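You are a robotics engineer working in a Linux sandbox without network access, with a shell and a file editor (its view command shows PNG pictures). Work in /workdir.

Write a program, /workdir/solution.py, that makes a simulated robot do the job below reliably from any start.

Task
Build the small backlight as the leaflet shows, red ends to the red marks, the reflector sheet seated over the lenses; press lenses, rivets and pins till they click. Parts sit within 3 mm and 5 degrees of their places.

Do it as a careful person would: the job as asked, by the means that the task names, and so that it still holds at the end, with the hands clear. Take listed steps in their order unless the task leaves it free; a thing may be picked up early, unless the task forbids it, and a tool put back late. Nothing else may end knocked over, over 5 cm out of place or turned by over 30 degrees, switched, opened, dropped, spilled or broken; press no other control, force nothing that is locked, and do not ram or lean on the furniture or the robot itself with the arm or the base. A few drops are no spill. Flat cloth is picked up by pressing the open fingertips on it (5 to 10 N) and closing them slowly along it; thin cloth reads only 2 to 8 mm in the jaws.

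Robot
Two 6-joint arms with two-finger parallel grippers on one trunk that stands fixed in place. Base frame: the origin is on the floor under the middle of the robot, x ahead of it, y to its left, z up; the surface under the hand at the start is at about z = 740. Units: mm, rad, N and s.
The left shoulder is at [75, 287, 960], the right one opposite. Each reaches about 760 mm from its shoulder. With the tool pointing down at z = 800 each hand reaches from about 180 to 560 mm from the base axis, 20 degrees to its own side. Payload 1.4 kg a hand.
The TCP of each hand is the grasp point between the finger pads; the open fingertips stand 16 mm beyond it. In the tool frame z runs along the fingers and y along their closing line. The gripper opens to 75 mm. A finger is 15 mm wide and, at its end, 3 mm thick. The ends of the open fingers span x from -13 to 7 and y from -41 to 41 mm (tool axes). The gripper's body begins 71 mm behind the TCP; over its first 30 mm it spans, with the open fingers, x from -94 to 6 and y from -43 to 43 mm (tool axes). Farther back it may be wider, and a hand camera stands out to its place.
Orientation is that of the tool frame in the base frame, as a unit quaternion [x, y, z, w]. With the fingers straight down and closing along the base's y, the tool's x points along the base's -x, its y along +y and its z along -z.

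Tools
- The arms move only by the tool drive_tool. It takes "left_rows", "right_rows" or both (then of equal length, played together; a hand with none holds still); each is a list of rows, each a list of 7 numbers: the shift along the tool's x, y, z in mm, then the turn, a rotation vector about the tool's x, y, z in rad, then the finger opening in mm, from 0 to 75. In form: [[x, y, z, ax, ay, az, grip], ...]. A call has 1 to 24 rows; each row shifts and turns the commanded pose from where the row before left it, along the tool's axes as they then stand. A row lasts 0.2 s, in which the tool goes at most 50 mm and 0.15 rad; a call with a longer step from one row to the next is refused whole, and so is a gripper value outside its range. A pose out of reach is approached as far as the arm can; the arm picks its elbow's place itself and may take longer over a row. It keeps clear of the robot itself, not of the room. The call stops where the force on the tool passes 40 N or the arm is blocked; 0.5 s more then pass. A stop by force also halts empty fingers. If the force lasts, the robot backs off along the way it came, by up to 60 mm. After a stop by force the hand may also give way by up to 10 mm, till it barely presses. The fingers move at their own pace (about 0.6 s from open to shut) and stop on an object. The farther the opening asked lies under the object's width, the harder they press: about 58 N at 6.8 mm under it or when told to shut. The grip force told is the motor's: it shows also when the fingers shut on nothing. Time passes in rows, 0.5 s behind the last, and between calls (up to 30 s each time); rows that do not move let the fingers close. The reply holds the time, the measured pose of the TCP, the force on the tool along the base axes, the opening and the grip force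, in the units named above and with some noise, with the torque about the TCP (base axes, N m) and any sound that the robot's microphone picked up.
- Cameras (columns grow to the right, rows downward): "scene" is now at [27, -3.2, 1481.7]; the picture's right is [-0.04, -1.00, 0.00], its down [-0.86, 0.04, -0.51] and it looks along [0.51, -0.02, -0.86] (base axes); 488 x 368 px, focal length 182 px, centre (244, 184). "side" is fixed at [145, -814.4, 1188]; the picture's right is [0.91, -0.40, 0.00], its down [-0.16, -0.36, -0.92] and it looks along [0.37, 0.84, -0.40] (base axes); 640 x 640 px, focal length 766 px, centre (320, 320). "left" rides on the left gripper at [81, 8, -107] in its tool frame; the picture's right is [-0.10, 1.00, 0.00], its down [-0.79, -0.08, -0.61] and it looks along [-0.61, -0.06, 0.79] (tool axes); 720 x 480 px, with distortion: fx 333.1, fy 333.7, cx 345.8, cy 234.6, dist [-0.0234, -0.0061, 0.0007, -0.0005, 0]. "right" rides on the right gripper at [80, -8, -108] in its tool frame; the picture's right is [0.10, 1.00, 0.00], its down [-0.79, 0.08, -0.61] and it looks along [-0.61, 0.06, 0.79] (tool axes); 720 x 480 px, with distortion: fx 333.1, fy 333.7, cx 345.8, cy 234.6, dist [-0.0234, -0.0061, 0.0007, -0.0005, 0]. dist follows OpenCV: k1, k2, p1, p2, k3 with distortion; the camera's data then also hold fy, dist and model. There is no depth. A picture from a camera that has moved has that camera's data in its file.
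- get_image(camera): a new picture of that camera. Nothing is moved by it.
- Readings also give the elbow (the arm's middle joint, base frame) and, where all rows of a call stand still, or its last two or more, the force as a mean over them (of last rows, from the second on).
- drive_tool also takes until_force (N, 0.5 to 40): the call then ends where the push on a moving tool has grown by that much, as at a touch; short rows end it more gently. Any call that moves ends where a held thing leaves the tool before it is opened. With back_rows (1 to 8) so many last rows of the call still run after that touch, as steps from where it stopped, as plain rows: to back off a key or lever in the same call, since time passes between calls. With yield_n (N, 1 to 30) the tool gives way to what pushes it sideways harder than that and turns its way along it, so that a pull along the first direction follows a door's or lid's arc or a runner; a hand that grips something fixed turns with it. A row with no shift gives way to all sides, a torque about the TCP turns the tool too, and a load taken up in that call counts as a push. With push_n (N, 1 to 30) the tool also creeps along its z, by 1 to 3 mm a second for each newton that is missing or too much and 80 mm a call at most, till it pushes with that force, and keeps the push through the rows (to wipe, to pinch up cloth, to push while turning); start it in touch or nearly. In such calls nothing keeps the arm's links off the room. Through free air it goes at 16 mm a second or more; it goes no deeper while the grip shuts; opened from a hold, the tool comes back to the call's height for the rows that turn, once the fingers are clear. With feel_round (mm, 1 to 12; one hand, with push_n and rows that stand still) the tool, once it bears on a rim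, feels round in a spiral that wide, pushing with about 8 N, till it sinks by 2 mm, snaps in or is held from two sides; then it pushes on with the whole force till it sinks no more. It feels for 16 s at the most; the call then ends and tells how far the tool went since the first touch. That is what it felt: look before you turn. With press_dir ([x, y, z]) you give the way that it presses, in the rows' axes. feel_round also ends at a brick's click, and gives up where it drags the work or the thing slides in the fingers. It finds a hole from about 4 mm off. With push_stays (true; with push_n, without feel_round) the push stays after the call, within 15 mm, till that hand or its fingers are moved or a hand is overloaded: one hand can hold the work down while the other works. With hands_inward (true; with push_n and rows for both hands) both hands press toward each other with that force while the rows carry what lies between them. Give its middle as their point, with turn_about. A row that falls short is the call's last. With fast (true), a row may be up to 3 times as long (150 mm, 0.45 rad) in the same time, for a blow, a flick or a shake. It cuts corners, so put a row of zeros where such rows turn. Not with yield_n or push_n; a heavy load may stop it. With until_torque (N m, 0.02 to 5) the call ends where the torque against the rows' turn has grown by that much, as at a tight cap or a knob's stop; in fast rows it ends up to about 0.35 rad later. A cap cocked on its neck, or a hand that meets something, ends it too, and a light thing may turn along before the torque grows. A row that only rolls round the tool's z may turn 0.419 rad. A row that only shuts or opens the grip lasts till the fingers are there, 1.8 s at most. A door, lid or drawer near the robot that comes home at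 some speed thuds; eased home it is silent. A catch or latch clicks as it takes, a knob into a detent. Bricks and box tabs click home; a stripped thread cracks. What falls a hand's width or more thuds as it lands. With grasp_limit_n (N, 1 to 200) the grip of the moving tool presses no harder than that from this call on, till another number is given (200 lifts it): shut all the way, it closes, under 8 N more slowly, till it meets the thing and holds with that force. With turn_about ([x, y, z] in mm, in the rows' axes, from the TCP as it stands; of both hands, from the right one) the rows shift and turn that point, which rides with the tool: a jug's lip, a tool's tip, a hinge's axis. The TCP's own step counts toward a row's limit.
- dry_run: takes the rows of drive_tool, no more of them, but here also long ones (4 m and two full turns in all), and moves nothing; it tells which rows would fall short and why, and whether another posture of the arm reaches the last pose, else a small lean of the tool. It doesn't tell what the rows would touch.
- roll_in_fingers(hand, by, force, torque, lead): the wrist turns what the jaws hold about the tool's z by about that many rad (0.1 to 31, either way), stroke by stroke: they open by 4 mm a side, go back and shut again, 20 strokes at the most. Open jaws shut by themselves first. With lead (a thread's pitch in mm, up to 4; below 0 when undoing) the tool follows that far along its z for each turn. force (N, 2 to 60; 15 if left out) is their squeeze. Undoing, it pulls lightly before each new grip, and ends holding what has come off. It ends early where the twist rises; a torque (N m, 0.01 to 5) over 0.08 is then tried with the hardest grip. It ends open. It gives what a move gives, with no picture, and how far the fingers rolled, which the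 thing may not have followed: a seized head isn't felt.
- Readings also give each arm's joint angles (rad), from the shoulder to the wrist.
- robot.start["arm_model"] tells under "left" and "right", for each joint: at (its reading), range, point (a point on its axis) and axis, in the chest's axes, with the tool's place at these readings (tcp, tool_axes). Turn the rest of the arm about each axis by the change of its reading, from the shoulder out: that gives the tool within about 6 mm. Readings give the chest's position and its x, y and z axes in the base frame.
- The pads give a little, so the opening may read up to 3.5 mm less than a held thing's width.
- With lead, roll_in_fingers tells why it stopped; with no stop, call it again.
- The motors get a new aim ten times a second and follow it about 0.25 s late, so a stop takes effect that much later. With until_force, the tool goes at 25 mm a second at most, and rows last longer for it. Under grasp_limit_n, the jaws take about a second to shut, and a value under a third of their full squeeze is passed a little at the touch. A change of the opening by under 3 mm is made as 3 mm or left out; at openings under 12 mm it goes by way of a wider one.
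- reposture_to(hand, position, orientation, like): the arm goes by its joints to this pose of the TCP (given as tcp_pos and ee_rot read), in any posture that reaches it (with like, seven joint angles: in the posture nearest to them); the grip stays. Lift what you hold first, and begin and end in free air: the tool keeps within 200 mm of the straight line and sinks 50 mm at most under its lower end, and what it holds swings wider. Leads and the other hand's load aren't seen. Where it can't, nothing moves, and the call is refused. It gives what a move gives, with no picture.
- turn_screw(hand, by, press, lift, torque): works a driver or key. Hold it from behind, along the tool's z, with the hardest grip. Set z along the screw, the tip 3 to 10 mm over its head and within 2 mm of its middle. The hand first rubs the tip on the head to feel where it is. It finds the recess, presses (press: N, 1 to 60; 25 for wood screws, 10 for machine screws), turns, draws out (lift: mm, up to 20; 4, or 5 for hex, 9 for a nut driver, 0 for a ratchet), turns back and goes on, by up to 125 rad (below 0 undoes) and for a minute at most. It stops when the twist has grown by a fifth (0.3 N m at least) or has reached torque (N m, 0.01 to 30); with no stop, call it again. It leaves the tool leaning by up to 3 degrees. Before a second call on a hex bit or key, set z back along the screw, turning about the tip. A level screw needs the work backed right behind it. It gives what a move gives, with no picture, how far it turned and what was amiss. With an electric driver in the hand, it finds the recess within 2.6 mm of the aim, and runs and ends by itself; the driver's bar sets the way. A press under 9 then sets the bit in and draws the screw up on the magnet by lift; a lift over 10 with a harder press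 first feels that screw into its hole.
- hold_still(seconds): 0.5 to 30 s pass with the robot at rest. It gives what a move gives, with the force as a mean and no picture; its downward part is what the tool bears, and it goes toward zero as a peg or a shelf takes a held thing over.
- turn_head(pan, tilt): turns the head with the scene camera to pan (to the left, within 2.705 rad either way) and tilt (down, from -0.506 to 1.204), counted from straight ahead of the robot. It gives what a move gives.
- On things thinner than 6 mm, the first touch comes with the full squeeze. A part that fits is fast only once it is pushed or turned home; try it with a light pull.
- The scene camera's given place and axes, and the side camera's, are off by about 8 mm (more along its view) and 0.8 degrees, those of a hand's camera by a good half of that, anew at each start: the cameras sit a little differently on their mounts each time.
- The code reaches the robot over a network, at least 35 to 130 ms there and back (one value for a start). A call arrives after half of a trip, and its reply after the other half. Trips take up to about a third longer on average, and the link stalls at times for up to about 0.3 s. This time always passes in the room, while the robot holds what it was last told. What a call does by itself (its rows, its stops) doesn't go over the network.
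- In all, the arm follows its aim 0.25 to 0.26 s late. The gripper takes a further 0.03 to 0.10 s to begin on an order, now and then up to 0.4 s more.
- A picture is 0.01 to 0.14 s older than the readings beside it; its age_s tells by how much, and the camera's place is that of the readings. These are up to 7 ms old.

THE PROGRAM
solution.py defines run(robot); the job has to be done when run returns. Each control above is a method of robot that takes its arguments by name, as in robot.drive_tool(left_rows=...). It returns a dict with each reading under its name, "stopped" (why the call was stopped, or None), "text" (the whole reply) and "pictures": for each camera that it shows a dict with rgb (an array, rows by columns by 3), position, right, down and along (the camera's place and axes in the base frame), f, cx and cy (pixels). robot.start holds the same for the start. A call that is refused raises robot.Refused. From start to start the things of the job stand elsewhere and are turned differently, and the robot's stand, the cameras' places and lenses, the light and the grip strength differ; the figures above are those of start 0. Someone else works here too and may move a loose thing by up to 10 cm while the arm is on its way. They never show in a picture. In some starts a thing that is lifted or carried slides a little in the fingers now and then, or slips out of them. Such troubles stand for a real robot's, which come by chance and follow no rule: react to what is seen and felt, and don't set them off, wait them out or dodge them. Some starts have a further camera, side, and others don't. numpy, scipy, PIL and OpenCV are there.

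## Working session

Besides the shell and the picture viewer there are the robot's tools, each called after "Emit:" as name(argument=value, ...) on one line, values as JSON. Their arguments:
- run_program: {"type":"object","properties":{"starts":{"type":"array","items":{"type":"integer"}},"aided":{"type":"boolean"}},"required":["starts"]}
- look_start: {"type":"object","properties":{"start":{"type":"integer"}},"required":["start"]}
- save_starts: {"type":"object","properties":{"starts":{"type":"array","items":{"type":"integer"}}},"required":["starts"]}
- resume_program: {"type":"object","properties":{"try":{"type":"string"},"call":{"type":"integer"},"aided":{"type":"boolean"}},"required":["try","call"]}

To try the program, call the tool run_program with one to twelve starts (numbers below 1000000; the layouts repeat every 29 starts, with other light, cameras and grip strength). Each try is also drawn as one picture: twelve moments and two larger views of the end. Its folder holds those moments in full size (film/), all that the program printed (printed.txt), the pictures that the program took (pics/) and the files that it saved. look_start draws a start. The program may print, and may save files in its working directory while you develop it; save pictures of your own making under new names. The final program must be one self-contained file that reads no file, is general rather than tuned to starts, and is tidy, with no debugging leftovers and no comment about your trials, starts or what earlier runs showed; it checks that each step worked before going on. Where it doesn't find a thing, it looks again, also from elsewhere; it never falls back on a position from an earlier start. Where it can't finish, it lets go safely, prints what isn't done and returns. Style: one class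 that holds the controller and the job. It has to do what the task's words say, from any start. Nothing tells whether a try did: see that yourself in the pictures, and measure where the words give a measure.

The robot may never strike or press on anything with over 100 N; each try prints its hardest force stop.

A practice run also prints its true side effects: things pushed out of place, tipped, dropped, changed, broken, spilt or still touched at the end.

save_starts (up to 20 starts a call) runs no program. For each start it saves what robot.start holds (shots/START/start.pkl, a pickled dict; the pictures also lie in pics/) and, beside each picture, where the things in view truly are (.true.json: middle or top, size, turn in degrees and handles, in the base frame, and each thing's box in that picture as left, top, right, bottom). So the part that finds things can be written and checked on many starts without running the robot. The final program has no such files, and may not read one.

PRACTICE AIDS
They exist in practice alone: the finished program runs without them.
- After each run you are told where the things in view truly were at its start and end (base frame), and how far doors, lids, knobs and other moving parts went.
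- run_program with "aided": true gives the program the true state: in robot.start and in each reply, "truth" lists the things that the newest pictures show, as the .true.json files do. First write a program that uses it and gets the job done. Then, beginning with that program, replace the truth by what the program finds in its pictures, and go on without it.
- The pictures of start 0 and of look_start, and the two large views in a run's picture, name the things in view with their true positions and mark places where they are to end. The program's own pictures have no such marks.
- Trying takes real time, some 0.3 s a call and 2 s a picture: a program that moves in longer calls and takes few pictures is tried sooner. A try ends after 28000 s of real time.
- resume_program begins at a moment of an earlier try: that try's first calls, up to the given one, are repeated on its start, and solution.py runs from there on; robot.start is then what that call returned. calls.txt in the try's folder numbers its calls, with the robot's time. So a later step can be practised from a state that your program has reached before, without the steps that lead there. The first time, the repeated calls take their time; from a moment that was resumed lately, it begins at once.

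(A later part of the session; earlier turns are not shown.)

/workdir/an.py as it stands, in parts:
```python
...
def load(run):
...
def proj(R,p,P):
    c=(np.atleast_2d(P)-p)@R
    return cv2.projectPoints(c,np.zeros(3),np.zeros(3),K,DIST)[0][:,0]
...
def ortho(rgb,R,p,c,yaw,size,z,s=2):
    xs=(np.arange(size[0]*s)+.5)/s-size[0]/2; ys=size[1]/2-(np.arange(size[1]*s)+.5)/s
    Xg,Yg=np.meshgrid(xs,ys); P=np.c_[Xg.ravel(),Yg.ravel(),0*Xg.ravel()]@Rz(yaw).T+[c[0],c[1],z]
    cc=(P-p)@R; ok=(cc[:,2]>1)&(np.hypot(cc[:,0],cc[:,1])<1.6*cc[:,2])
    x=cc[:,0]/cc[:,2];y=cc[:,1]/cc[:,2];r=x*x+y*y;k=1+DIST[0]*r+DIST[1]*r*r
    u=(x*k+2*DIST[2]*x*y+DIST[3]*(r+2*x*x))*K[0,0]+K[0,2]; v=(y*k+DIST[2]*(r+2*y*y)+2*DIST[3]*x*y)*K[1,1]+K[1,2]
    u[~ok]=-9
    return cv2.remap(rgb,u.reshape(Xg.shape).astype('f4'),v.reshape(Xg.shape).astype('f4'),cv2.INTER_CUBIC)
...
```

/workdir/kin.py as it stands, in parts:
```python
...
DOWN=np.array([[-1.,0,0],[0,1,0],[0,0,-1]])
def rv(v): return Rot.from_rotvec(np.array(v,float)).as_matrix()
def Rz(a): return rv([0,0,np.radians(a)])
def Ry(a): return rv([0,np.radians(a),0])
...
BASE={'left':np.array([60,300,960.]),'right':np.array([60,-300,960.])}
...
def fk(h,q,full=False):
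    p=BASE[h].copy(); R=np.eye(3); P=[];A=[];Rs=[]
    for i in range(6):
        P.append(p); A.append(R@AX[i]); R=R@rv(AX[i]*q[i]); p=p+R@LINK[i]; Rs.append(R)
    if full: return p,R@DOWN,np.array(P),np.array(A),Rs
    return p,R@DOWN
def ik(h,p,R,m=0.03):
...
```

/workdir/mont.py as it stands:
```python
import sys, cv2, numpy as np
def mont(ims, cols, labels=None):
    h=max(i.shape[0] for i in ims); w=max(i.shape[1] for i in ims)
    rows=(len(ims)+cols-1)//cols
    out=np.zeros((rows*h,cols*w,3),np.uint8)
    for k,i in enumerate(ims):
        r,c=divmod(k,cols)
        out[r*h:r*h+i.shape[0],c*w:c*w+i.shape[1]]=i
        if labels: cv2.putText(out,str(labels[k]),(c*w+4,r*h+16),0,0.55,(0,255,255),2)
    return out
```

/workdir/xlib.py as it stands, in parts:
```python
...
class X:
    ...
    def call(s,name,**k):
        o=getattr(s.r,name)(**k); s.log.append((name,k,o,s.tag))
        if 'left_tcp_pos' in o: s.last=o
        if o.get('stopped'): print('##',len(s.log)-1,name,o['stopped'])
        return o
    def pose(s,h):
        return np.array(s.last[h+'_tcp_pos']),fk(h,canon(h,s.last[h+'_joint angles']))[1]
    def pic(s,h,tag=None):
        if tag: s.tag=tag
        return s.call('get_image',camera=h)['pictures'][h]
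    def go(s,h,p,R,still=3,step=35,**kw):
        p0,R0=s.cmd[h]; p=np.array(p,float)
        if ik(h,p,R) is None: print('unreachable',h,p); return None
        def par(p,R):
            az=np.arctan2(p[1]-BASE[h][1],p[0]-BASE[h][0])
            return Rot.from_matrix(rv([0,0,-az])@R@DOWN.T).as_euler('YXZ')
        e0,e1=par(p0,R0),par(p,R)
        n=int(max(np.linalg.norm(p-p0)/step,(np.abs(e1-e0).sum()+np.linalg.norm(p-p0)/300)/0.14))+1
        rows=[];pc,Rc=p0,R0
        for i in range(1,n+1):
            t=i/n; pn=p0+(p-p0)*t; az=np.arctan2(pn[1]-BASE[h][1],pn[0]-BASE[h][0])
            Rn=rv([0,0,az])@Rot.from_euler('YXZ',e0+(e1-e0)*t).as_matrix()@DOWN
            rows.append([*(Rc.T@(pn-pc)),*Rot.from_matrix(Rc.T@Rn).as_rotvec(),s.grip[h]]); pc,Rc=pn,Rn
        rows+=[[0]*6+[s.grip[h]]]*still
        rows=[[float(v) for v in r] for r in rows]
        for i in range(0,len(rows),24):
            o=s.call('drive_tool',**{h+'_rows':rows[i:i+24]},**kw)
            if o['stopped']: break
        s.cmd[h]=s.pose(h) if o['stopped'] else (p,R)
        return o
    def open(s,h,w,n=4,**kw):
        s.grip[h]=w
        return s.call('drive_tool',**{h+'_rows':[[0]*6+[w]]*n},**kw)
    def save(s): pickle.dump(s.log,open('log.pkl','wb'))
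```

```bash
cd /workdir
cat > tmp/g1.py <<'E'
import sys; sys.path.insert(0,'/workdir')
from ba import *
out=pickle.load(open('tmp/pnp.pkl','rb'))
def getviews(runs=('004_start0','004_start29')):
    A=[]
    for run in runs:
        V=load(run)
        for h in BASE:
            st=np.array([v['rgb'].max(2) for v in V if v['h']==h and v['w']>74])
            m=ni.binary_dilation(np.percentile(st,92,axis=0)<115,iterations=5); m[400:]=True
            for v in V:
                if v['h']==h: v['mask']=m
        for o in out:
            if o['run']==run: A.append({**[v for v in V if v['i']==o['i']][0],**o})
    return A
def stack(V,c,yaw,size,z,s):
    S=[]
    for v in V:
        o=ortho(np.dstack([v['rgb'],255*(~v['mask']).astype('u1')]),v['Rt'],v['pt'],c,yaw,size,z,s).astype('f4'); o[o[...,3]<250]=np.nan; S.append(o[...,:3])
    return np.array(S)
if __name__=='__main__':
    import warnings; warnings.simplefilter('ignore')
    V=[v for v in getviews() if v['g']=='h']
    ims=[np.nan_to_num(np.nanmedian(stack(V[::2],(487,125),-87,(400,240),z,2),0)).astype('u1') for z in (749,746,777,779)]
    save('m',mont(ims,2))
E
python3 tmp/g1.py
```

```text
(no output)
```

View /workdir/tmp/m.png

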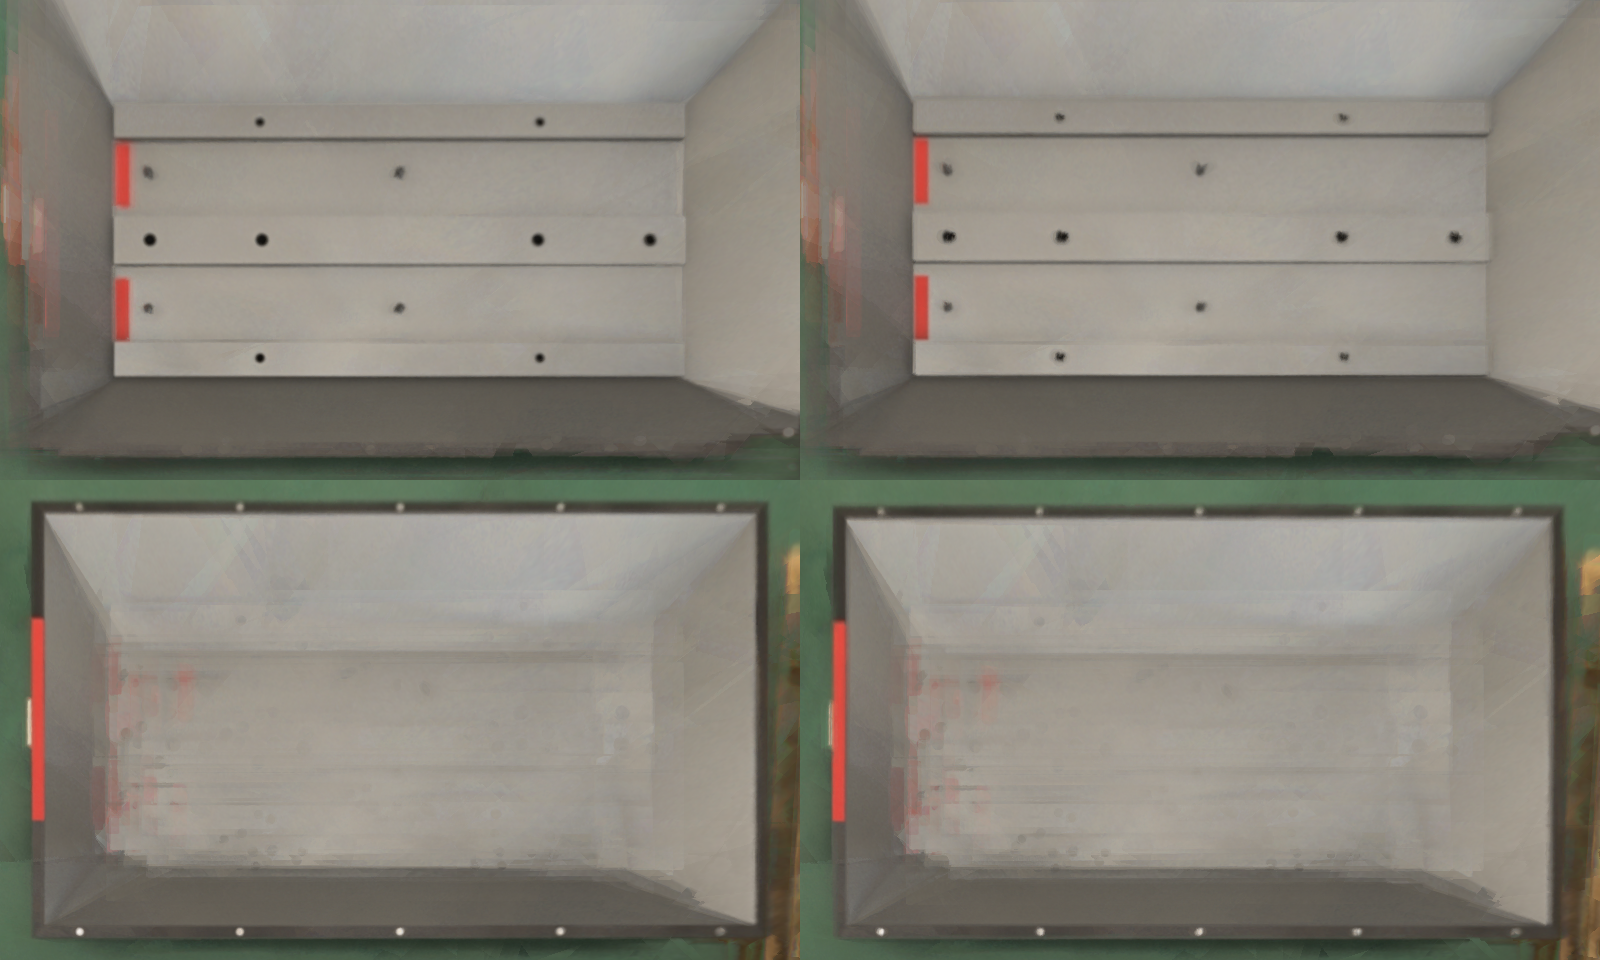

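```bash
cd /workdir
python3 -c "
from an import *
ims=[]
for run in ('004_start0',):
    for v in load(run):
        if v['tag']=='fingers' and (v['w']>70 or v['w']<20): ims.append(cv2.resize(v['rgb'][160:380,210:490],None,fx=2,fy=2,interpolation=cv2.INTER_CUBIC)); print(v['w'])
save('m',mont(ims,3))"
```

```text
75.0
17.9
0.0
75.0
17.9
0.0
```

View /workdir/tmp/m.png

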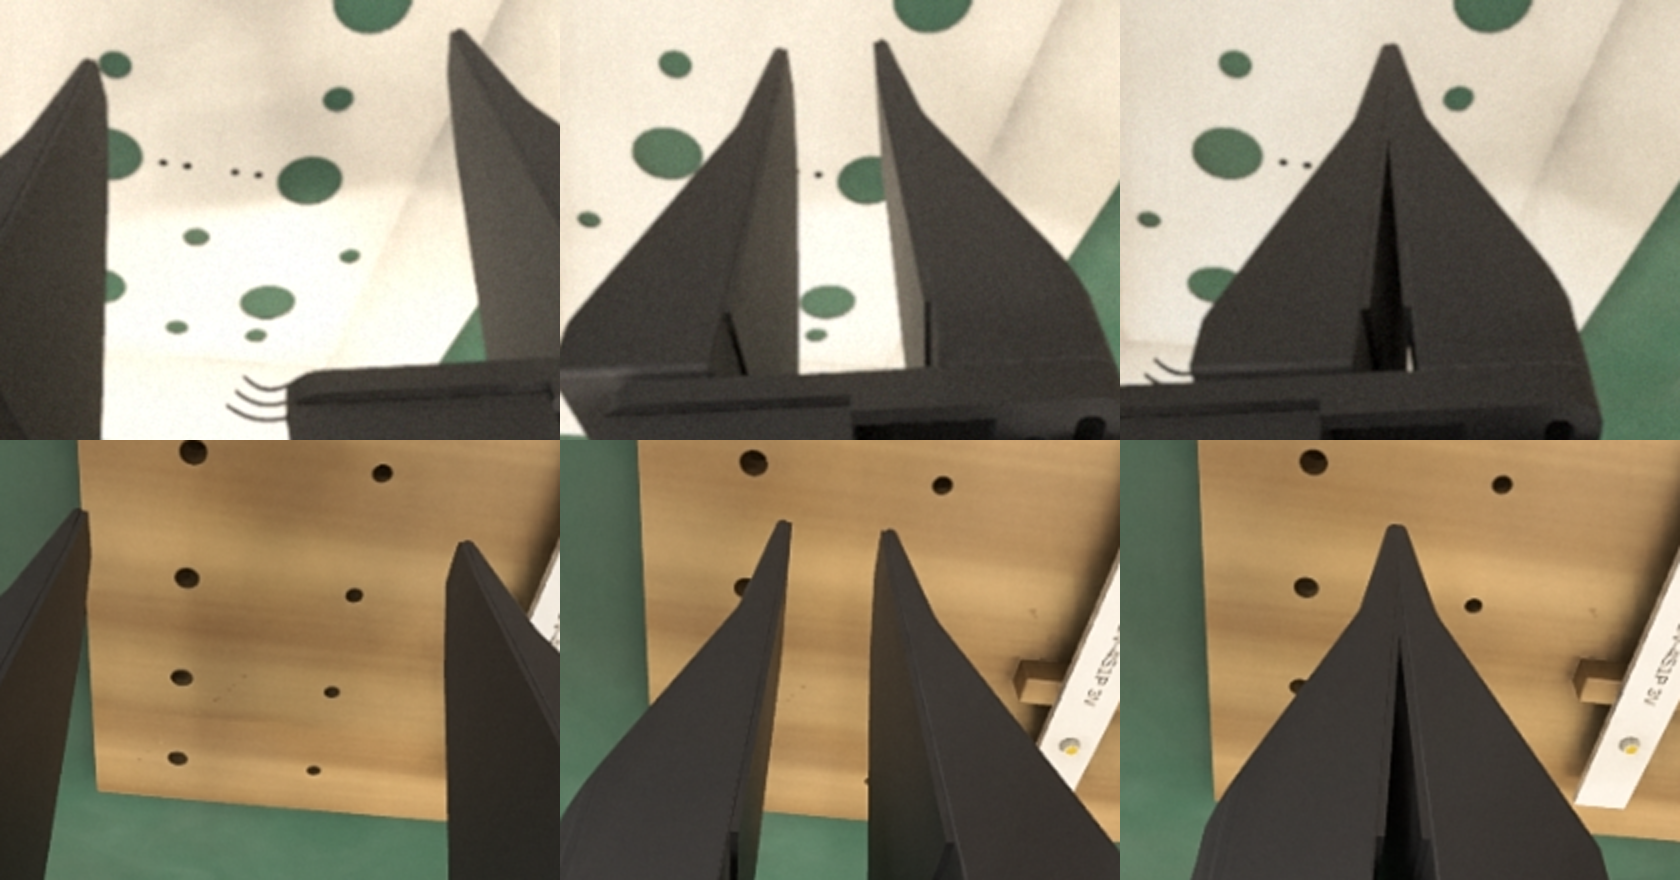

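```bash
cd /workdir; cat > solution.py <<'E'
import sys; sys.path.insert(0,'/workdir')
from xlib import *
def run(robot):
    x=X(robot)
    def rep(h,o): print(len(x.log)-1,o['time_s'],np.array(o[h+'_tcp_pos']),o[h+'_wrist_force'],o[h+'_wrist_torque'],o['stopped'],{k:v for k,v in o.items() if k not in robot.start and 'allow' not in k})
    try:
        # side view of right fingers by left camera
        x.go('right',[360,-150,900],DOWN); x.open('right',30)
        R=Rz(-90)@Ry(-55)@DOWN
        x.go('left',[380,100,920],R); x.go('left',[380,-20,905],R); x.pic('left','side')
        R=Rz(-90)@Ry(-70)@DOWN
        x.go('left',[380,-20,940],R); x.pic('left','side')
        x.pic('side');x.pic('scene')
        x.go('left',[380,200,950],R)
        x.go('left',[300,400,900],DOWN)
        x.open('right',75)
        # low close-ups
        for p,yaw in (([330,-420,840],40),([330,-420,790],40),([380,-400,815],40),([400,-330,815],60),([390,-280,815],80),([400,-215,815],80)):
            x.go('right',p,Rz(yaw)@Ry(-35)@DOWN); x.pic('right','close')
        x.go('right',[400,-400,860],DOWN)
        x.open('right',0)
        x.go('right',[400,-520,790],DOWN)
        for f in (3,6):
            o=x.go('right',[400,-520,735],DOWN,still=0,step=2.5,until_force=f); rep('right',o)
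            for i in range(2): o=x.open('right',0,2); rep('right',o)
            for i in range(4):
                o=x.call('drive_tool',right_rows=[[0,0,1.5,0,0,0,0]]+[[0]*7]*2); rep('right',o)
            for i in range(7):
                o=x.call('drive_tool',right_rows=[[0,0,-1.5,0,0,0,0]]+[[0]*7]*2); rep('right',o)
            x.cmd['right']=x.pose('right')
            o=x.go('right',[400,-520,790],DOWN); rep('right',o)
        for t in (35,45,55,65):
            R=Rz(-35)@Ry(-t)@DOWN
            x.go('right',[380,-540,830],R)
            x.go('right',[380,-540,770+t/2+(t>50)*20],R)
            o=x.go('right',[380,-540,735],R,still=0,step=3,until_force=5); print('tilt',t); rep('right',o); x.pic('side','tilt'); x.pic('right','tilt')
            x.go('right',[380,-540,850],R)
        for t in (-30,-45):
            R=Rz(-35)@Ry(-t)@DOWN
            if x.go('right',[300,-500,800],R) is None: continue
            o=x.go('right',[300,-500,735],R,still=0,step=3,until_force=5); print('tilt',t); rep('right',o); x.pic('side','tilt')
            x.go('right',[300,-500,800],R)
    finally:
        x.save()
E
python3 -c "
from xlib import *
print(ik('left',[380,100,920],Rz(-90)@Ry(-55)@DOWN),ik('left',[380,-20,905],Rz(-90)@Ry(-55)@DOWN),ik('left',[380,-20,940],Rz(-90)@Ry(-70)@DOWN),ik('left',[380,200,950],Rz(-90)@Ry(-70)@DOWN))
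for t in (35,45,55,65): print(ik('right',[380,-540,830],Rz(-35)@Ry(-t)@DOWN),ik('right',[380,-540,735],Rz(-35)@Ry(-t)@DOWN))
for t in (-30,-45): print(ik('right',[300,-500,800],Rz(-35)@Ry(-t)@DOWN))"
```

```text
[-0.27130508  0.20323611  0.43607415 -1.00483885  0.90948748  1.11925005] [-0.57859604  0.35255301  0.35218546 -1.36777462  0.75572938  0.72061194] [-0.50948385  0.27623631  0.51238473 -1.71831507  0.96201971  0.54933594] [ 0.1281132   0.35343788  0.25002445 -0.26587373  1.19986892  1.93100473]
[-0.64918474  0.31687234  0.60409273 -1.53148531 -0.02197555 -0.03139455] [-0.64918474  0.61496945  0.67313211 -1.89862179 -0.02197555 -0.03139455]
[-0.65249997  0.26289497  0.79409736 -1.84195701 -0.02943595 -0.02944871] [-0.65249997  0.6301987   0.83411231 -2.24927568 -0.02943595 -0.02944871]
[-0.65602862  0.26765369  0.96120873 -2.18831408 -0.03699153 -0.02591647] [-0.65602862  0.71848073  0.95439567 -2.63232806 -0.03699153 -0.02591647]
[-0.65958953  0.35565163  1.09469745 -2.58435808 -0.04415608 -0.02060517] [-0.65958953  0.88272911  1.01956657 -3.03630468 -0.04415608 -0.02060517]
[-0.67129565  1.01742755 -0.31446616 -0.18015338  0.03020141 -0.0523502 ]
None
```

Emit:
run_program(starts=[0], aided=true)

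```text
start 0: the program ran to its end; ended at 140 s after 88 calls; force stops 0; side effects: none; picture: runs/005_start0/film.png
truly, at the start (base frame, mm): small backlight pan middle [487.0, 126.0, 759.0], turned -87.0 degrees; short backlight strip middle [455.0, -123.0, 765.0], turned 0.0 degrees; short backlight strip middle [455.0, -173.0, 765.0], turned 0.0 degrees; small reflector sheet middle [473.0, 517.0, 753.0], turned 159.0 degrees; clip-on lens middle [310.0, -230.0, 765.0], turned -90.0 degrees; clip-on lens middle [352.0, -230.0, 765.0], turned -90.0 degrees; clip-on lens middle [394.0, -230.0, 765.0], turned -90.0 degrees; clip-on lens middle [436.0, -230.0, 765.0], turned -90.0 degrees; clip-on lens middle [310.0, -280.0, 765.0], turned -90.0 degrees; clip-on lens middle [352.0, -280.0, 765.0], turned -90.0 degrees; clip-on lens middle [394.0, -280.0, 765.0], turned -90.0 degrees; clip-on lens middle [436.0, -280.0, 765.0], turned -90.0 degrees; push rivet middle [641.0, 73.0, 749.0], turned -132.0 degrees; push rivet middle [682.0, -120.0, 749.0], turned 154.0 degrees; push rivet middle [341.0, -365.0, 749.0], turned 163.0 degrees; push rivet middle [756.0, -175.0, 749.0], turned -159.0 degrees
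truly, at the end (base frame, mm): small backlight pan middle [487.0, 126.0, 759.0], turned -87.0 degrees; short backlight strip middle [455.0, -123.0, 765.0], turned 0.0 degrees; short backlight strip middle [455.0, -173.0, 765.0], turned 0.0 degrees; small reflector sheet middle [473.0, 517.0, 753.0], turned 159.0 degrees; clip-on lens middle [310.0, -230.0, 765.0], turned -90.0 degrees; clip-on lens middle [352.0, -230.0, 765.0], turned -90.0 degrees; clip-on lens middle [394.0, -230.0, 765.0], turned -90.0 degrees; clip-on lens middle [436.0, -230.0, 765.0], turned -90.0 degrees; clip-on lens middle [310.0, -280.0, 765.0], turned -90.0 degrees; clip-on lens middle [352.0, -280.0, 765.0], turned -90.0 degrees; clip-on lens middle [394.0, -280.0, 765.0], turned -90.0 degrees; clip-on lens middle [436.0, -280.0, 765.0], turned -90.0 degrees; push rivet middle [641.0, 73.0, 749.0], turned -132.0 degrees; push rivet middle [341.0, -365.0, 749.0], turned 163.0 degrees; support pin middle [275.0, -193.0, 757.0], turned -72.0 degrees; support pin middle [378.0, -346.0, 757.0], turned -63.0 degrees
ed by as much as was asked; the commanded pose now lies on the row's line, as far along as the tool got"}
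## 69 drive_tool stopped in row 11 (right hand): the force on the tool changed by as much as was asked; the commanded pose now lies on the row's line, as far along as the tool got
tilt 45
69 109.8 [ 379.4 -540.9  767. ] [-0.5, -0.4, 1.8] [0.01, 0.02, 0.03] stopped in row 11 (right hand): the force on the tool changed by as much as was asked; the commanded pose now lies on the row's line, as far along as the tool got {'stopped in row 11 (right hand)': "the force on the tool changed by as much as was asked; the commanded pose now lies on the row's line, as far along as the tool got"}
## 75 drive_tool stopped in row 19 (right hand): the force on the tool changed by as much as was asked; the commanded pose now lies on the row's line, as far along as the tool got
tilt 55
75 119.3 [ 381.1 -541.3  768. ] [1.2, 0.2, -2.7] [-0.05, -0.05, 0.0] stopped in row 19 (right hand): the force on the tool changed by as much as was asked; the commanded pose now lies on the row's line, as far along as the tool got {'stopped in row 19 (right hand)': "the force on the tool changed by as much as was asked; the commanded pose now lies on the row's line, as far along as the tool got"}
## 81 drive_tool stopped in row 15 (right hand): the force on the tool changed by as much as was asked; the commanded pose now lies on the row's line, as far along as the tool got
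tilt 65
81 128.0 [ 378.9 -538.9  785. ] [-0.5, -0.1, 5.1] [0.52, 0.78, 0.0] stopped in row 15 (right hand): the force on the tool changed by as much as was asked; the commanded pose now lies on the row's line, as far along as the tool got {'stopped in row 15 (right hand)': "the force on the tool changed by as much as was asked; the commanded pose now lies on the row's line, as far along as the tool got"}
## 86 drive_tool stopped in row 18 (right hand): the force on the tool changed by as much as was asked; the commanded pose now lies on the row's line, as far along as the tool got
tilt -30
86 138.4 [ 299.4 -500.   753.7] [2.0, -1.6, -0.1] [0.0, 0.01, -0.02] stopped in row 18 (right hand): the force on the tool changed by as much as was asked; the commanded pose now lies on the row's line, as far along as the tool got {'stopped in row 18 (right hand)': "the force on the tool changed by as much as was asked; the commanded pose now lies on the row's line, as far along as the tool got"}
unreachable right [ 300. -500.  800.]
```

```bash
cd /workdir; grep -v "^##" runs/005_start0/printed.txt | cut -c1-90 | sed -n '1,15p;31,45p'; python3 -c "
from an import *
V=load('005_start0')
print([t for v in V for t in v['truth'] if 'pin' in t['name']][0])
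S=[v for v in V if v['tag']=='side' and v['h']=='left']; C=[v for v in V if v['tag']=='close']; T=[v for v in V if v['tag']=='tilt' and v['h']=='side']
save('m',mont([v['rgb'][::-1,::-1] for v in S+[C[1],C[2],C[4],C[5]]],2))
"
```

```text
31 56.6 [ 398.9 -519.3  789. ] [1.0, -0.6, -1.3] [-0.01, 0.0, -0.01] stopped in row 2 (rig
32 57.6 [ 398.9 -519.3  789. ] [0.7, -0.9, -0.5] [0.01, 0.01, -0.03] None {'left_mean forc
33 58.6 [ 398.9 -519.3  789. ] [0.7, -0.4, 0.1] [0.0, -0.04, -0.02] None {'left_mean force
34 59.8 [ 400.1 -519.9  789.2] [-1.6, 0.1, 0.0] [0.01, 0.03, -0.01] None {'left_mean force
35 61.0 [ 399.1 -519.8  788.2] [1.2, 0.2, 0.3] [-0.01, 0.01, 0.03] None {'left_mean force'
36 62.3 [ 399.3 -519.5  786.7] [-2.6, 1.4, 0.2] [-0.01, 0.04, 0.05] None {'left_mean force
37 63.5 [ 399.1 -519.4  784.3] [-0.5, -0.5, 0.7] [0.04, 0.03, -0.01] None {'left_mean forc
38 64.7 [ 400.3 -519.6  785.3] [-1.6, 1.2, -0.3] [-0.01, -0.05, 0.0] None {'left_mean forc
39 65.9 [ 400.1 -519.6  786.6] [0.2, -0.5, -1.2] [-0.02, 0.0, -0.02] None {'left_mean forc
40 67.1 [ 400.  -519.8  787.4] [-0.2, 0.3, -0.7] [0.0, -0.03, 0.04] None {'left_mean force
41 68.3 [ 399.7 -519.8  789. ] [0.5, 0.1, -1.0] [-0.02, -0.02, -0.02] None {'left_mean for
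42 69.5 [ 399.7 -519.7  789.9] [0.5, 1.2, -1.1] [-0.01, -0.03, -0.01] None {'left_mean for
43 70.8 [ 400.2 -519.8  791.9] [-0.1, 0.3, -0.7] [-0.01, -0.01, 0.01] None {'left_mean for
44 72.0 [ 400.4 -519.8  793.3] [0.2, 0.4, -1.3] [-0.04, 0.03, -0.02] None {'left_mean forc
45 73.4 [ 399.6 -520.6  791.8] [0.5, -1.2, 1.5] [0.02, 0.03, -0.01] None {'left_mean force
tilt 35
63 101.7 [ 380.4 -538.3  765.3] [-0.7, 0.3, 2.4] [0.03, 0.08, 0.02] stopped in row 10 (rig
tilt 45
69 109.8 [ 379.4 -540.9  767. ] [-0.5, -0.4, 1.8] [0.01, 0.02, 0.03] stopped in row 11 (ri
tilt 55
75 119.3 [ 381.1 -541.3  768. ] [1.2, 0.2, -2.7] [-0.05, -0.05, 0.0] stopped in row 19 (ri
tilt 65
81 128.0 [ 378.9 -538.9  785. ] [-0.5, -0.1, 5.1] [0.52, 0.78, 0.0] stopped in row 15 (rig
tilt -30
86 138.4 [ 299.4 -500.   753.7] [2.0, -1.6, -0.1] [0.0, 0.01, -0.02] stopped in row 18 (ri
unreachable right [ 300. -500.  800.]
{'name': 'support pin', 'centre': [275.0, -193.0, 757.0], 'size': [14.0, 14.0, 34.0], 'yaw': -72.0, 'tilt': 0, 'foot_top_z': [740.0, 774.0]}
```

View /workdir/tmp/m.png

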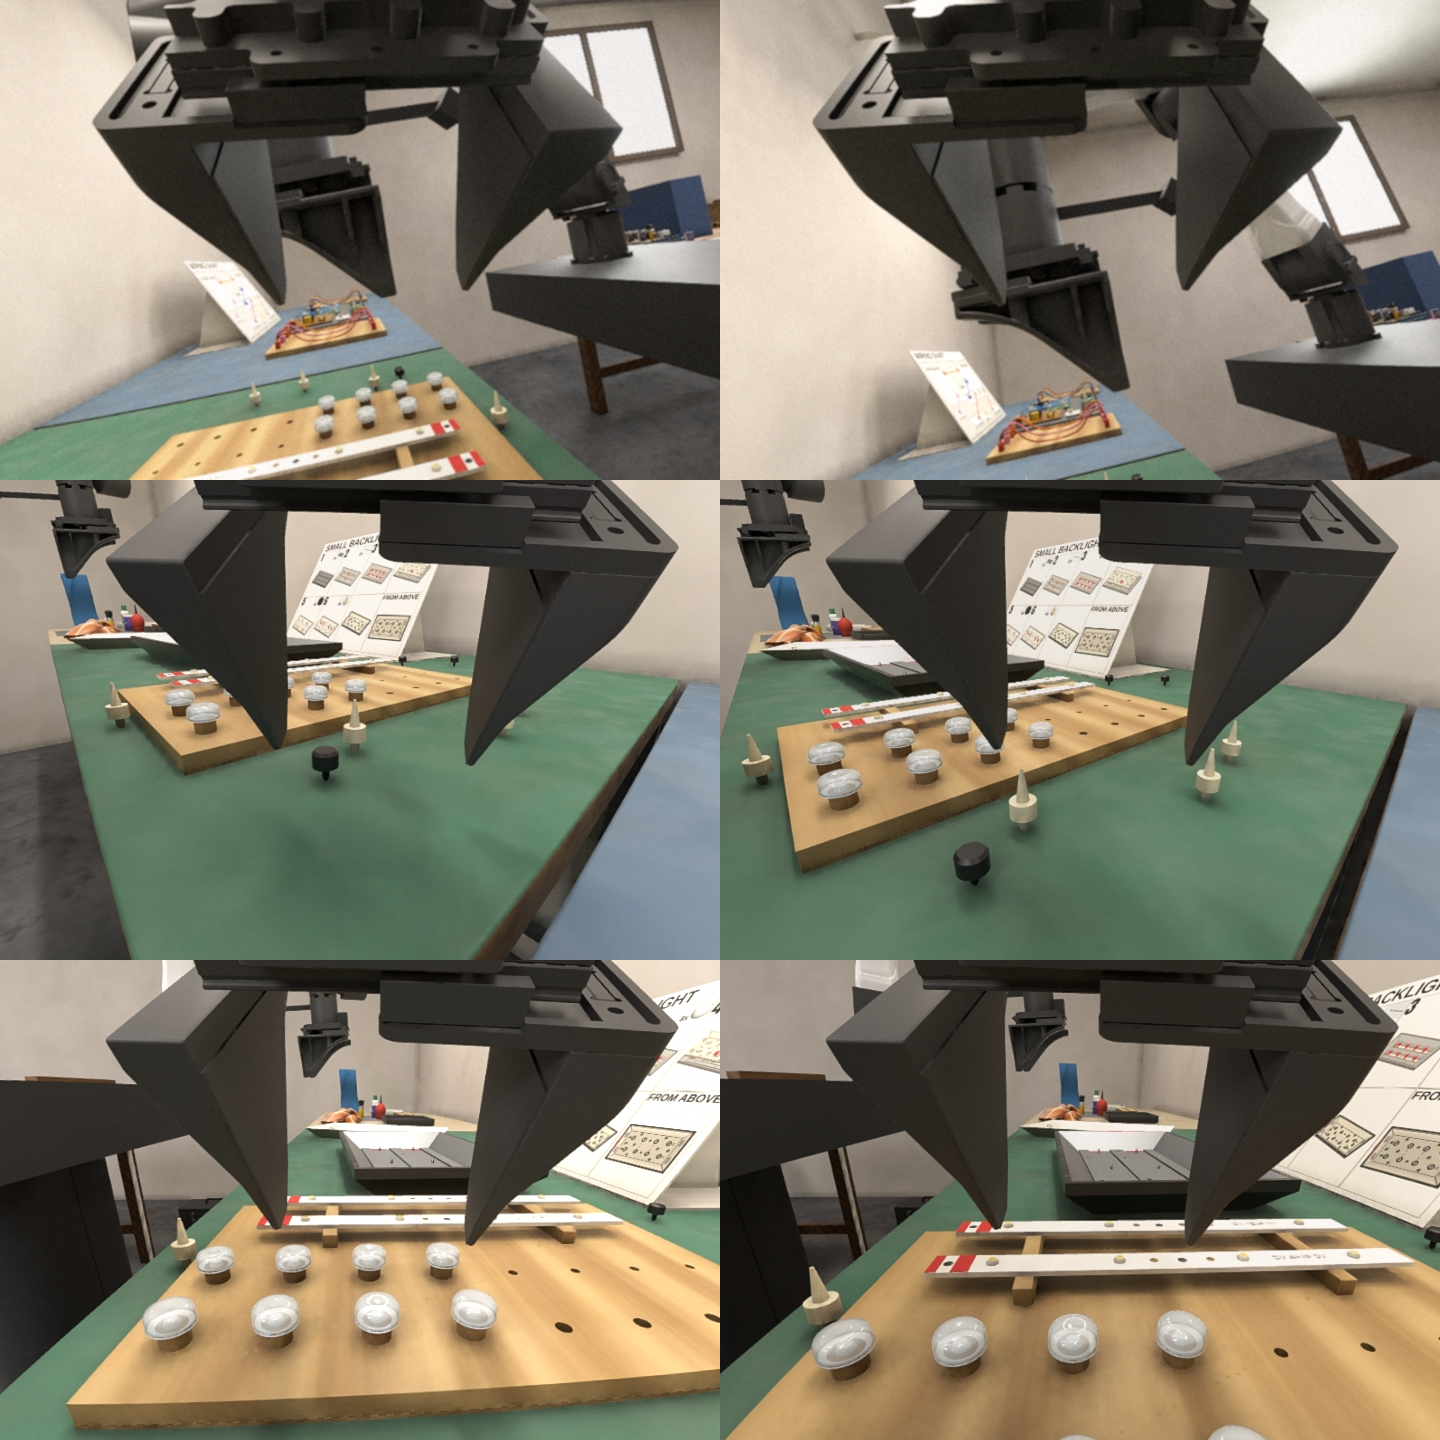

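```bash
cd /workdir; grep -v "^##" runs/005_start0/printed.txt | cut -c1-80 | sed -n '16,30p'; python3 -c "
import pickle
L=pickle.load(open('runs/005_start0/log.pkl','rb')); print({k:v for k,v in L[50][2].items() if 'mean' in k})
from an import *
V=load('005_start0')
S=[v for v in V if v['tag']=='side' and v['h']=='left']; C=[v for v in V if v['tag']=='close']
z=lambda im,f:cv2.resize(im,None,fx=f,fy=f,interpolation=cv2.INTER_CUBIC)
g=lambda im:(255*(im/255.)**.55).astype('u1')
save('m',mont([g(z(S[1]['rgb'][::-1,::-1][300:400,340:440],4)),g(z(C[2]['rgb'][::-1,::-1][350:416,220:286],6)),z(C[2]['rgb'][::-1,::-1][284:357,270:336],5.5),z(C[5]['rgb'][::-1,::-1][342:422,313:393],5)],4))
"
```

```text
46 77.4 [ 399.4 -519.5  756.8] [0.1, -0.2, 1.9] [-0.01, 0.02, 0.0] stopped in ro
47 78.5 [ 399.4 -519.6  756.8] [0.1, 0.8, 1.2] [-0.01, -0.02, 0.02] None {'left_
48 79.5 [ 399.4 -519.6  756.8] [-1.2, 0.4, 1.3] [0.01, -0.02, 0.0] None {'left_m
49 80.7 [ 399.3 -519.7  756.5] [1.6, -1.6, 2.3] [0.04, 0.0, 0.01] None {'left_me
50 81.9 [ 399.1 -520.1  756.3] [0.5, 0.2, 4.1] [0.09, -0.02, 0.01] None {'left_m
51 83.1 [ 399.  -520.2  755.9] [-0.7, -0.1, 8.0] [0.05, -0.04, -0.02] None {'lef
52 84.4 [ 399.  -520.5  755.3] [-0.4, 0.9, 10.5] [0.03, -0.09, 0.01] None {'left
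53 85.6 [ 399.2 -520.2  755.6] [3.0, -1.5, 8.8] [0.03, 0.0, 0.04] None {'left_me
54 86.8 [ 399.2 -520.1  755.9] [0.4, 0.5, 6.2] [0.03, -0.05, -0.04] None {'left_
55 88.0 [ 399.2 -520.1  756.2] [-0.6, 1.2, 3.2] [-0.01, -0.01, -0.03] None {'lef
56 89.2 [ 399.1 -520.1  756.8] [0.1, 0.3, 1.1] [0.03, -0.02, 0.0] None {'left_me
57 90.4 [ 399.1 -520.1  757.1] [-0.9, 0.0, -0.3] [0.0, 0.01, -0.01] None {'left_
58 91.6 [ 399.  -520.2  757.6] [0.5, 0.4, -1.1] [-0.01, -0.01, -0.01] None {'lef
59 92.8 [ 399.2 -520.3  759.4] [0.3, -1.0, -0.5] [-0.03, -0.06, 0.0] None {'left
60 94.2 [ 399.9 -520.4  789.9] [1.0, -0.2, -1.6] [-0.03, -0.07, -0.05] None {'le
{'left_mean force': [-0.28, -0.29, -0.14], 'right_mean force': [-0.63, 0.53, 5.18]}
```

View /workdir/tmp/m.png

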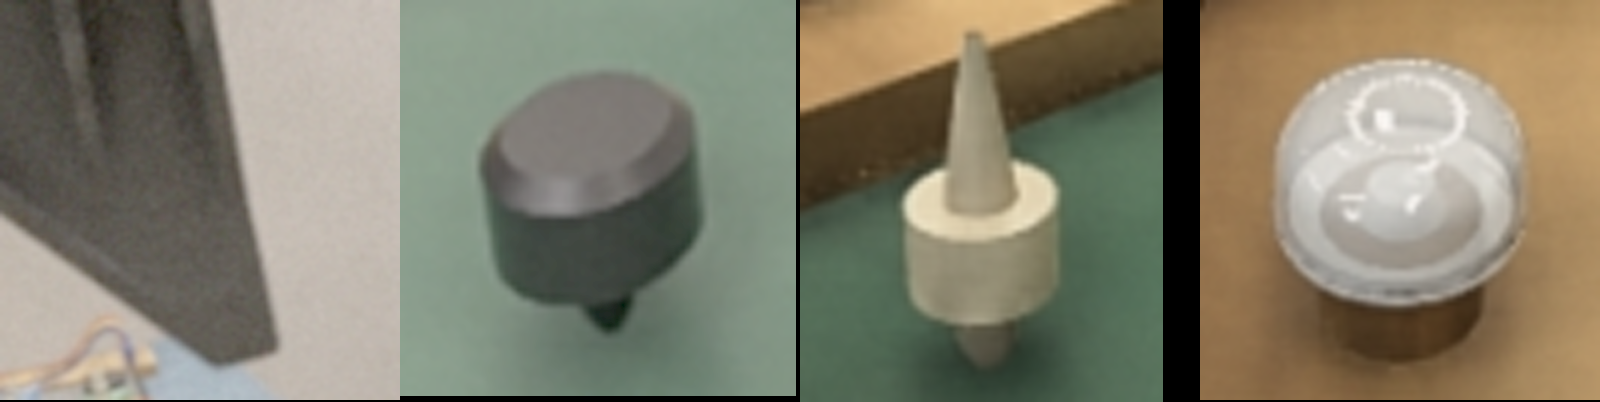

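```bash
cd /workdir; cat >> an.py <<'E'
def edges(g,uv,n,reach,soft=None):
    s=np.arange(-reach-2,reach+2.01,.5); t=np.c_[-n[:,1],n[:,0]]
    pr=0
    for k in (-1,0,1):
        m=(uv[:,None]+s[None,:,None]*n[:,None]+k*t[:,None]*.7).astype('f4')
        pr=pr+cv2.remap(g,m[...,0],m[...,1],cv2.INTER_LINEAR,borderMode=cv2.BORDER_REPLICATE)/3
    from scipy import ndimage as ni
    d=ni.gaussian_filter1d(pr,1.6,axis=1,order=1)*2
    sc=d*np.exp(-.5*(s/(soft or reach))**2); sc[:,:4]=sc[:,-4:]=-1e9
    pk=(d>=np.roll(d,1,1))&(d>=np.roll(d,-1,1)); sc[~pk]=-1e9
    i=np.clip(sc.argmax(1),1,len(s)-2); r=np.arange(len(uv)); a,b,c=d[r,i-1],d[r,i],d[r,i+1]
    return s[i]+.25*(a-c)/np.minimum(a-2*b+c,-1e-6),np.where(sc[r,i]>0,b,0)
E
cat > tmp/f1.py <<'E'
import sys; sys.path.insert(0,'/workdir')
from ba import *
cams=[];pics=[]
init={('004_start0','left'):[-6.8,.1,-1.7],('004_start0','right'):[-3,-.2,11],('004_start29','left'):[3,-3.4,-5.1],('004_start29','right'):[-3.5,1.5,6]}
# tip-inner-front A, tip-outer B, kink C, D ; inner back E, F
M0=np.array([[4,0,16],[4,2,16],[4,7,-8],[4,17,-28],[-4,0,16],[-29,0,-14.]])
SEG=[(0,1,.3,.7,2),(1,2,.1,.85,12),(2,3,.2,1,10),(4,0,.2,.8,5),(5,4,0,.9,14)]
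def samples(M,w):
    P=[];Q=[];S=[]
    for sg in (1,-1):
        F=(M+[0,w/2,0])*[1,sg,1]
        for a,b,t0,t1,n in SEG[:5 if w>30 else 3]:
            t=np.linspace(t0,t1,n)[:,None]; P.append(F[a]+t*(F[b]-F[a])); Q.append(P[-1]+.01*sg*(F[b]-F[a])); S+=[a]*n
    return np.vstack(P),np.vstack(Q),np.array(S)
def uvn(R,p,M,w):
    P,Q,S=samples(M,w); a=proj(R,p,P); t=proj(R,p,Q)-a; t/=np.linalg.norm(t,axis=1)[:,None]
    return a,np.c_[t[:,1],-t[:,0]]
for run in ('004_start0','004_start29'):
    V=load(run)
    for h in BASE:
        W=[v for v in V if v['h']==h]
        XP=np.mean([fk(h,v['q'])[1].T@(v['p']-v['tcp']) for v in W],0); XR=Rot.from_matrix([fk(h,v['q'])[1].T@v['R'] for v in W]).mean().as_matrix()
        F=[(len(cams),v['w'],v['rgb'].astype('f4').mean(2),v['rgb']) for v in W if v['tag']=='fingers']; pics+=F
        G=[np.dstack([ni.gaussian_filter(f[2],1.5,order=o) for o in ((0,1),(1,0))]) for f in F]
        best=(-1,)
        for d in np.mgrid[-4:5,-4:5,-4:5:2].reshape(3,-1).T:
            sc=0
            for f,g in list(zip(F,G))[::4]:
                a,n=uvn(XR,XP+init[run,h]+d,M0,f[1]); a=a.round().astype(int); sc+=(g[a[:,1],a[:,0]]*n).sum()
            best=max(best,(sc,tuple(d)))
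        print(best); cams.append((XR,XP+init[run,h],np.array(best[1]),XP))
x=np.r_[np.zeros(18),np.concatenate([np.r_[c[2],0,0,0,0] for c in cams])]
def cam(x,i): a=x[18+7*i:]; return rv(np.radians(a[3:6]))@cams[i][0],cams[i][1]+a[:3]
pr=np.r_[2,.3,.01, 2,1,.01, 3,3,5, 3,5,.1, 3,.3,.3, 9,2,.1,np.tile([1,1,1,.4,.4,.4,.5],4)]
for reach in (6,5,4,3,2,2):
    M=M0+x[:18].reshape(6,3); O=[]
    for i,w,g,_ in pics:
        a,n=uvn(*cam(x,i),M,w); d,s=edges(g,a,n,reach); O.append((a+d[:,None]*n,n,s>8))
    def f(x):
        M=M0+x[:18].reshape(6,3)
        return np.concatenate([(((proj(*cam(x,p[0]),samples(M,p[1])[0])-o[0])*o[1]).sum(1)+x[24+7*p[0]])*o[2] for p,o in zip(pics,O)]+[x/pr*.5])
    s=least_squares(f,x,loss='soft_l1',f_scale=.3,max_nfev=10); x=s.x; print(np.percentile(abs(s.fun),[50,90,97]))
M=M0+x[:18].reshape(6,3); print(M); print(x[18:].reshape(4,7))
for i in range(4): print(cam(x,i)[1]-cams[i][3])
ims=[]
for i,w,g,rgb in pics[::5]+pics[2::5]:
    im=cv2.resize(rgb[150:330,190:490],None,fx=4,fy=4,interpolation=cv2.INTER_CUBIC)
    for u in uvn(*cam(x,i),M,w)[0]: cv2.circle(im,tuple(((u-[190,150]+.5)*4-.5).round().astype(int)),2,(255,0,0),-1)
    ims.append(im)
save('m',mont(ims[1:2],1))
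E
time python3 tmp/f1.py
```

```text
(np.float64(2689.8278937099617), (np.int64(-2), np.int64(-1), np.int64(0)))
(np.float64(1414.7669150197307), (np.int64(0), np.int64(0), np.int64(-2)))
(np.float64(2548.7289789293845), (np.int64(-1), np.int64(-1), np.int64(0)))
(np.float64(1443.1192309639325), (np.int64(0), np.int64(2), np.int64(-2)))
[0.22 2.07 2.81]
[0.22 1.94 2.32]
[0.21 1.9  2.26]
[0.24 1.63 1.88]
[0.21 1.62 1.95]
[0.2  1.55 2.  ]
[[  5.03   0.01  16.  ]
 [  5.73   2.59  16.  ]
 [  6.64   6.93 -12.38]
 [  6.08  14.06 -28.  ]
 [ -7.23  -0.18  15.44]
 [-32.15   0.78 -14.  ]]
[[-0.57 -1.79  0.33  0.03 -0.09 -0.56 -0.22]
 [-0.22  0.34 -1.64 -0.09  0.03  0.07 -0.01]
 [-0.47 -2.78 -0.03 -0.26 -0.   -0.56 -0.12]
 [ 0.66  1.5  -1.19  0.03 -0.56 -0.27 -0.09]]
[-7.37 -1.69 -1.37]
[-3.22  0.14  9.36]
[ 2.53 -6.18 -5.13]
[-2.84  3.    4.81]
real	0m7.754s
user	0m10.987s
sys	0m0.432s
```

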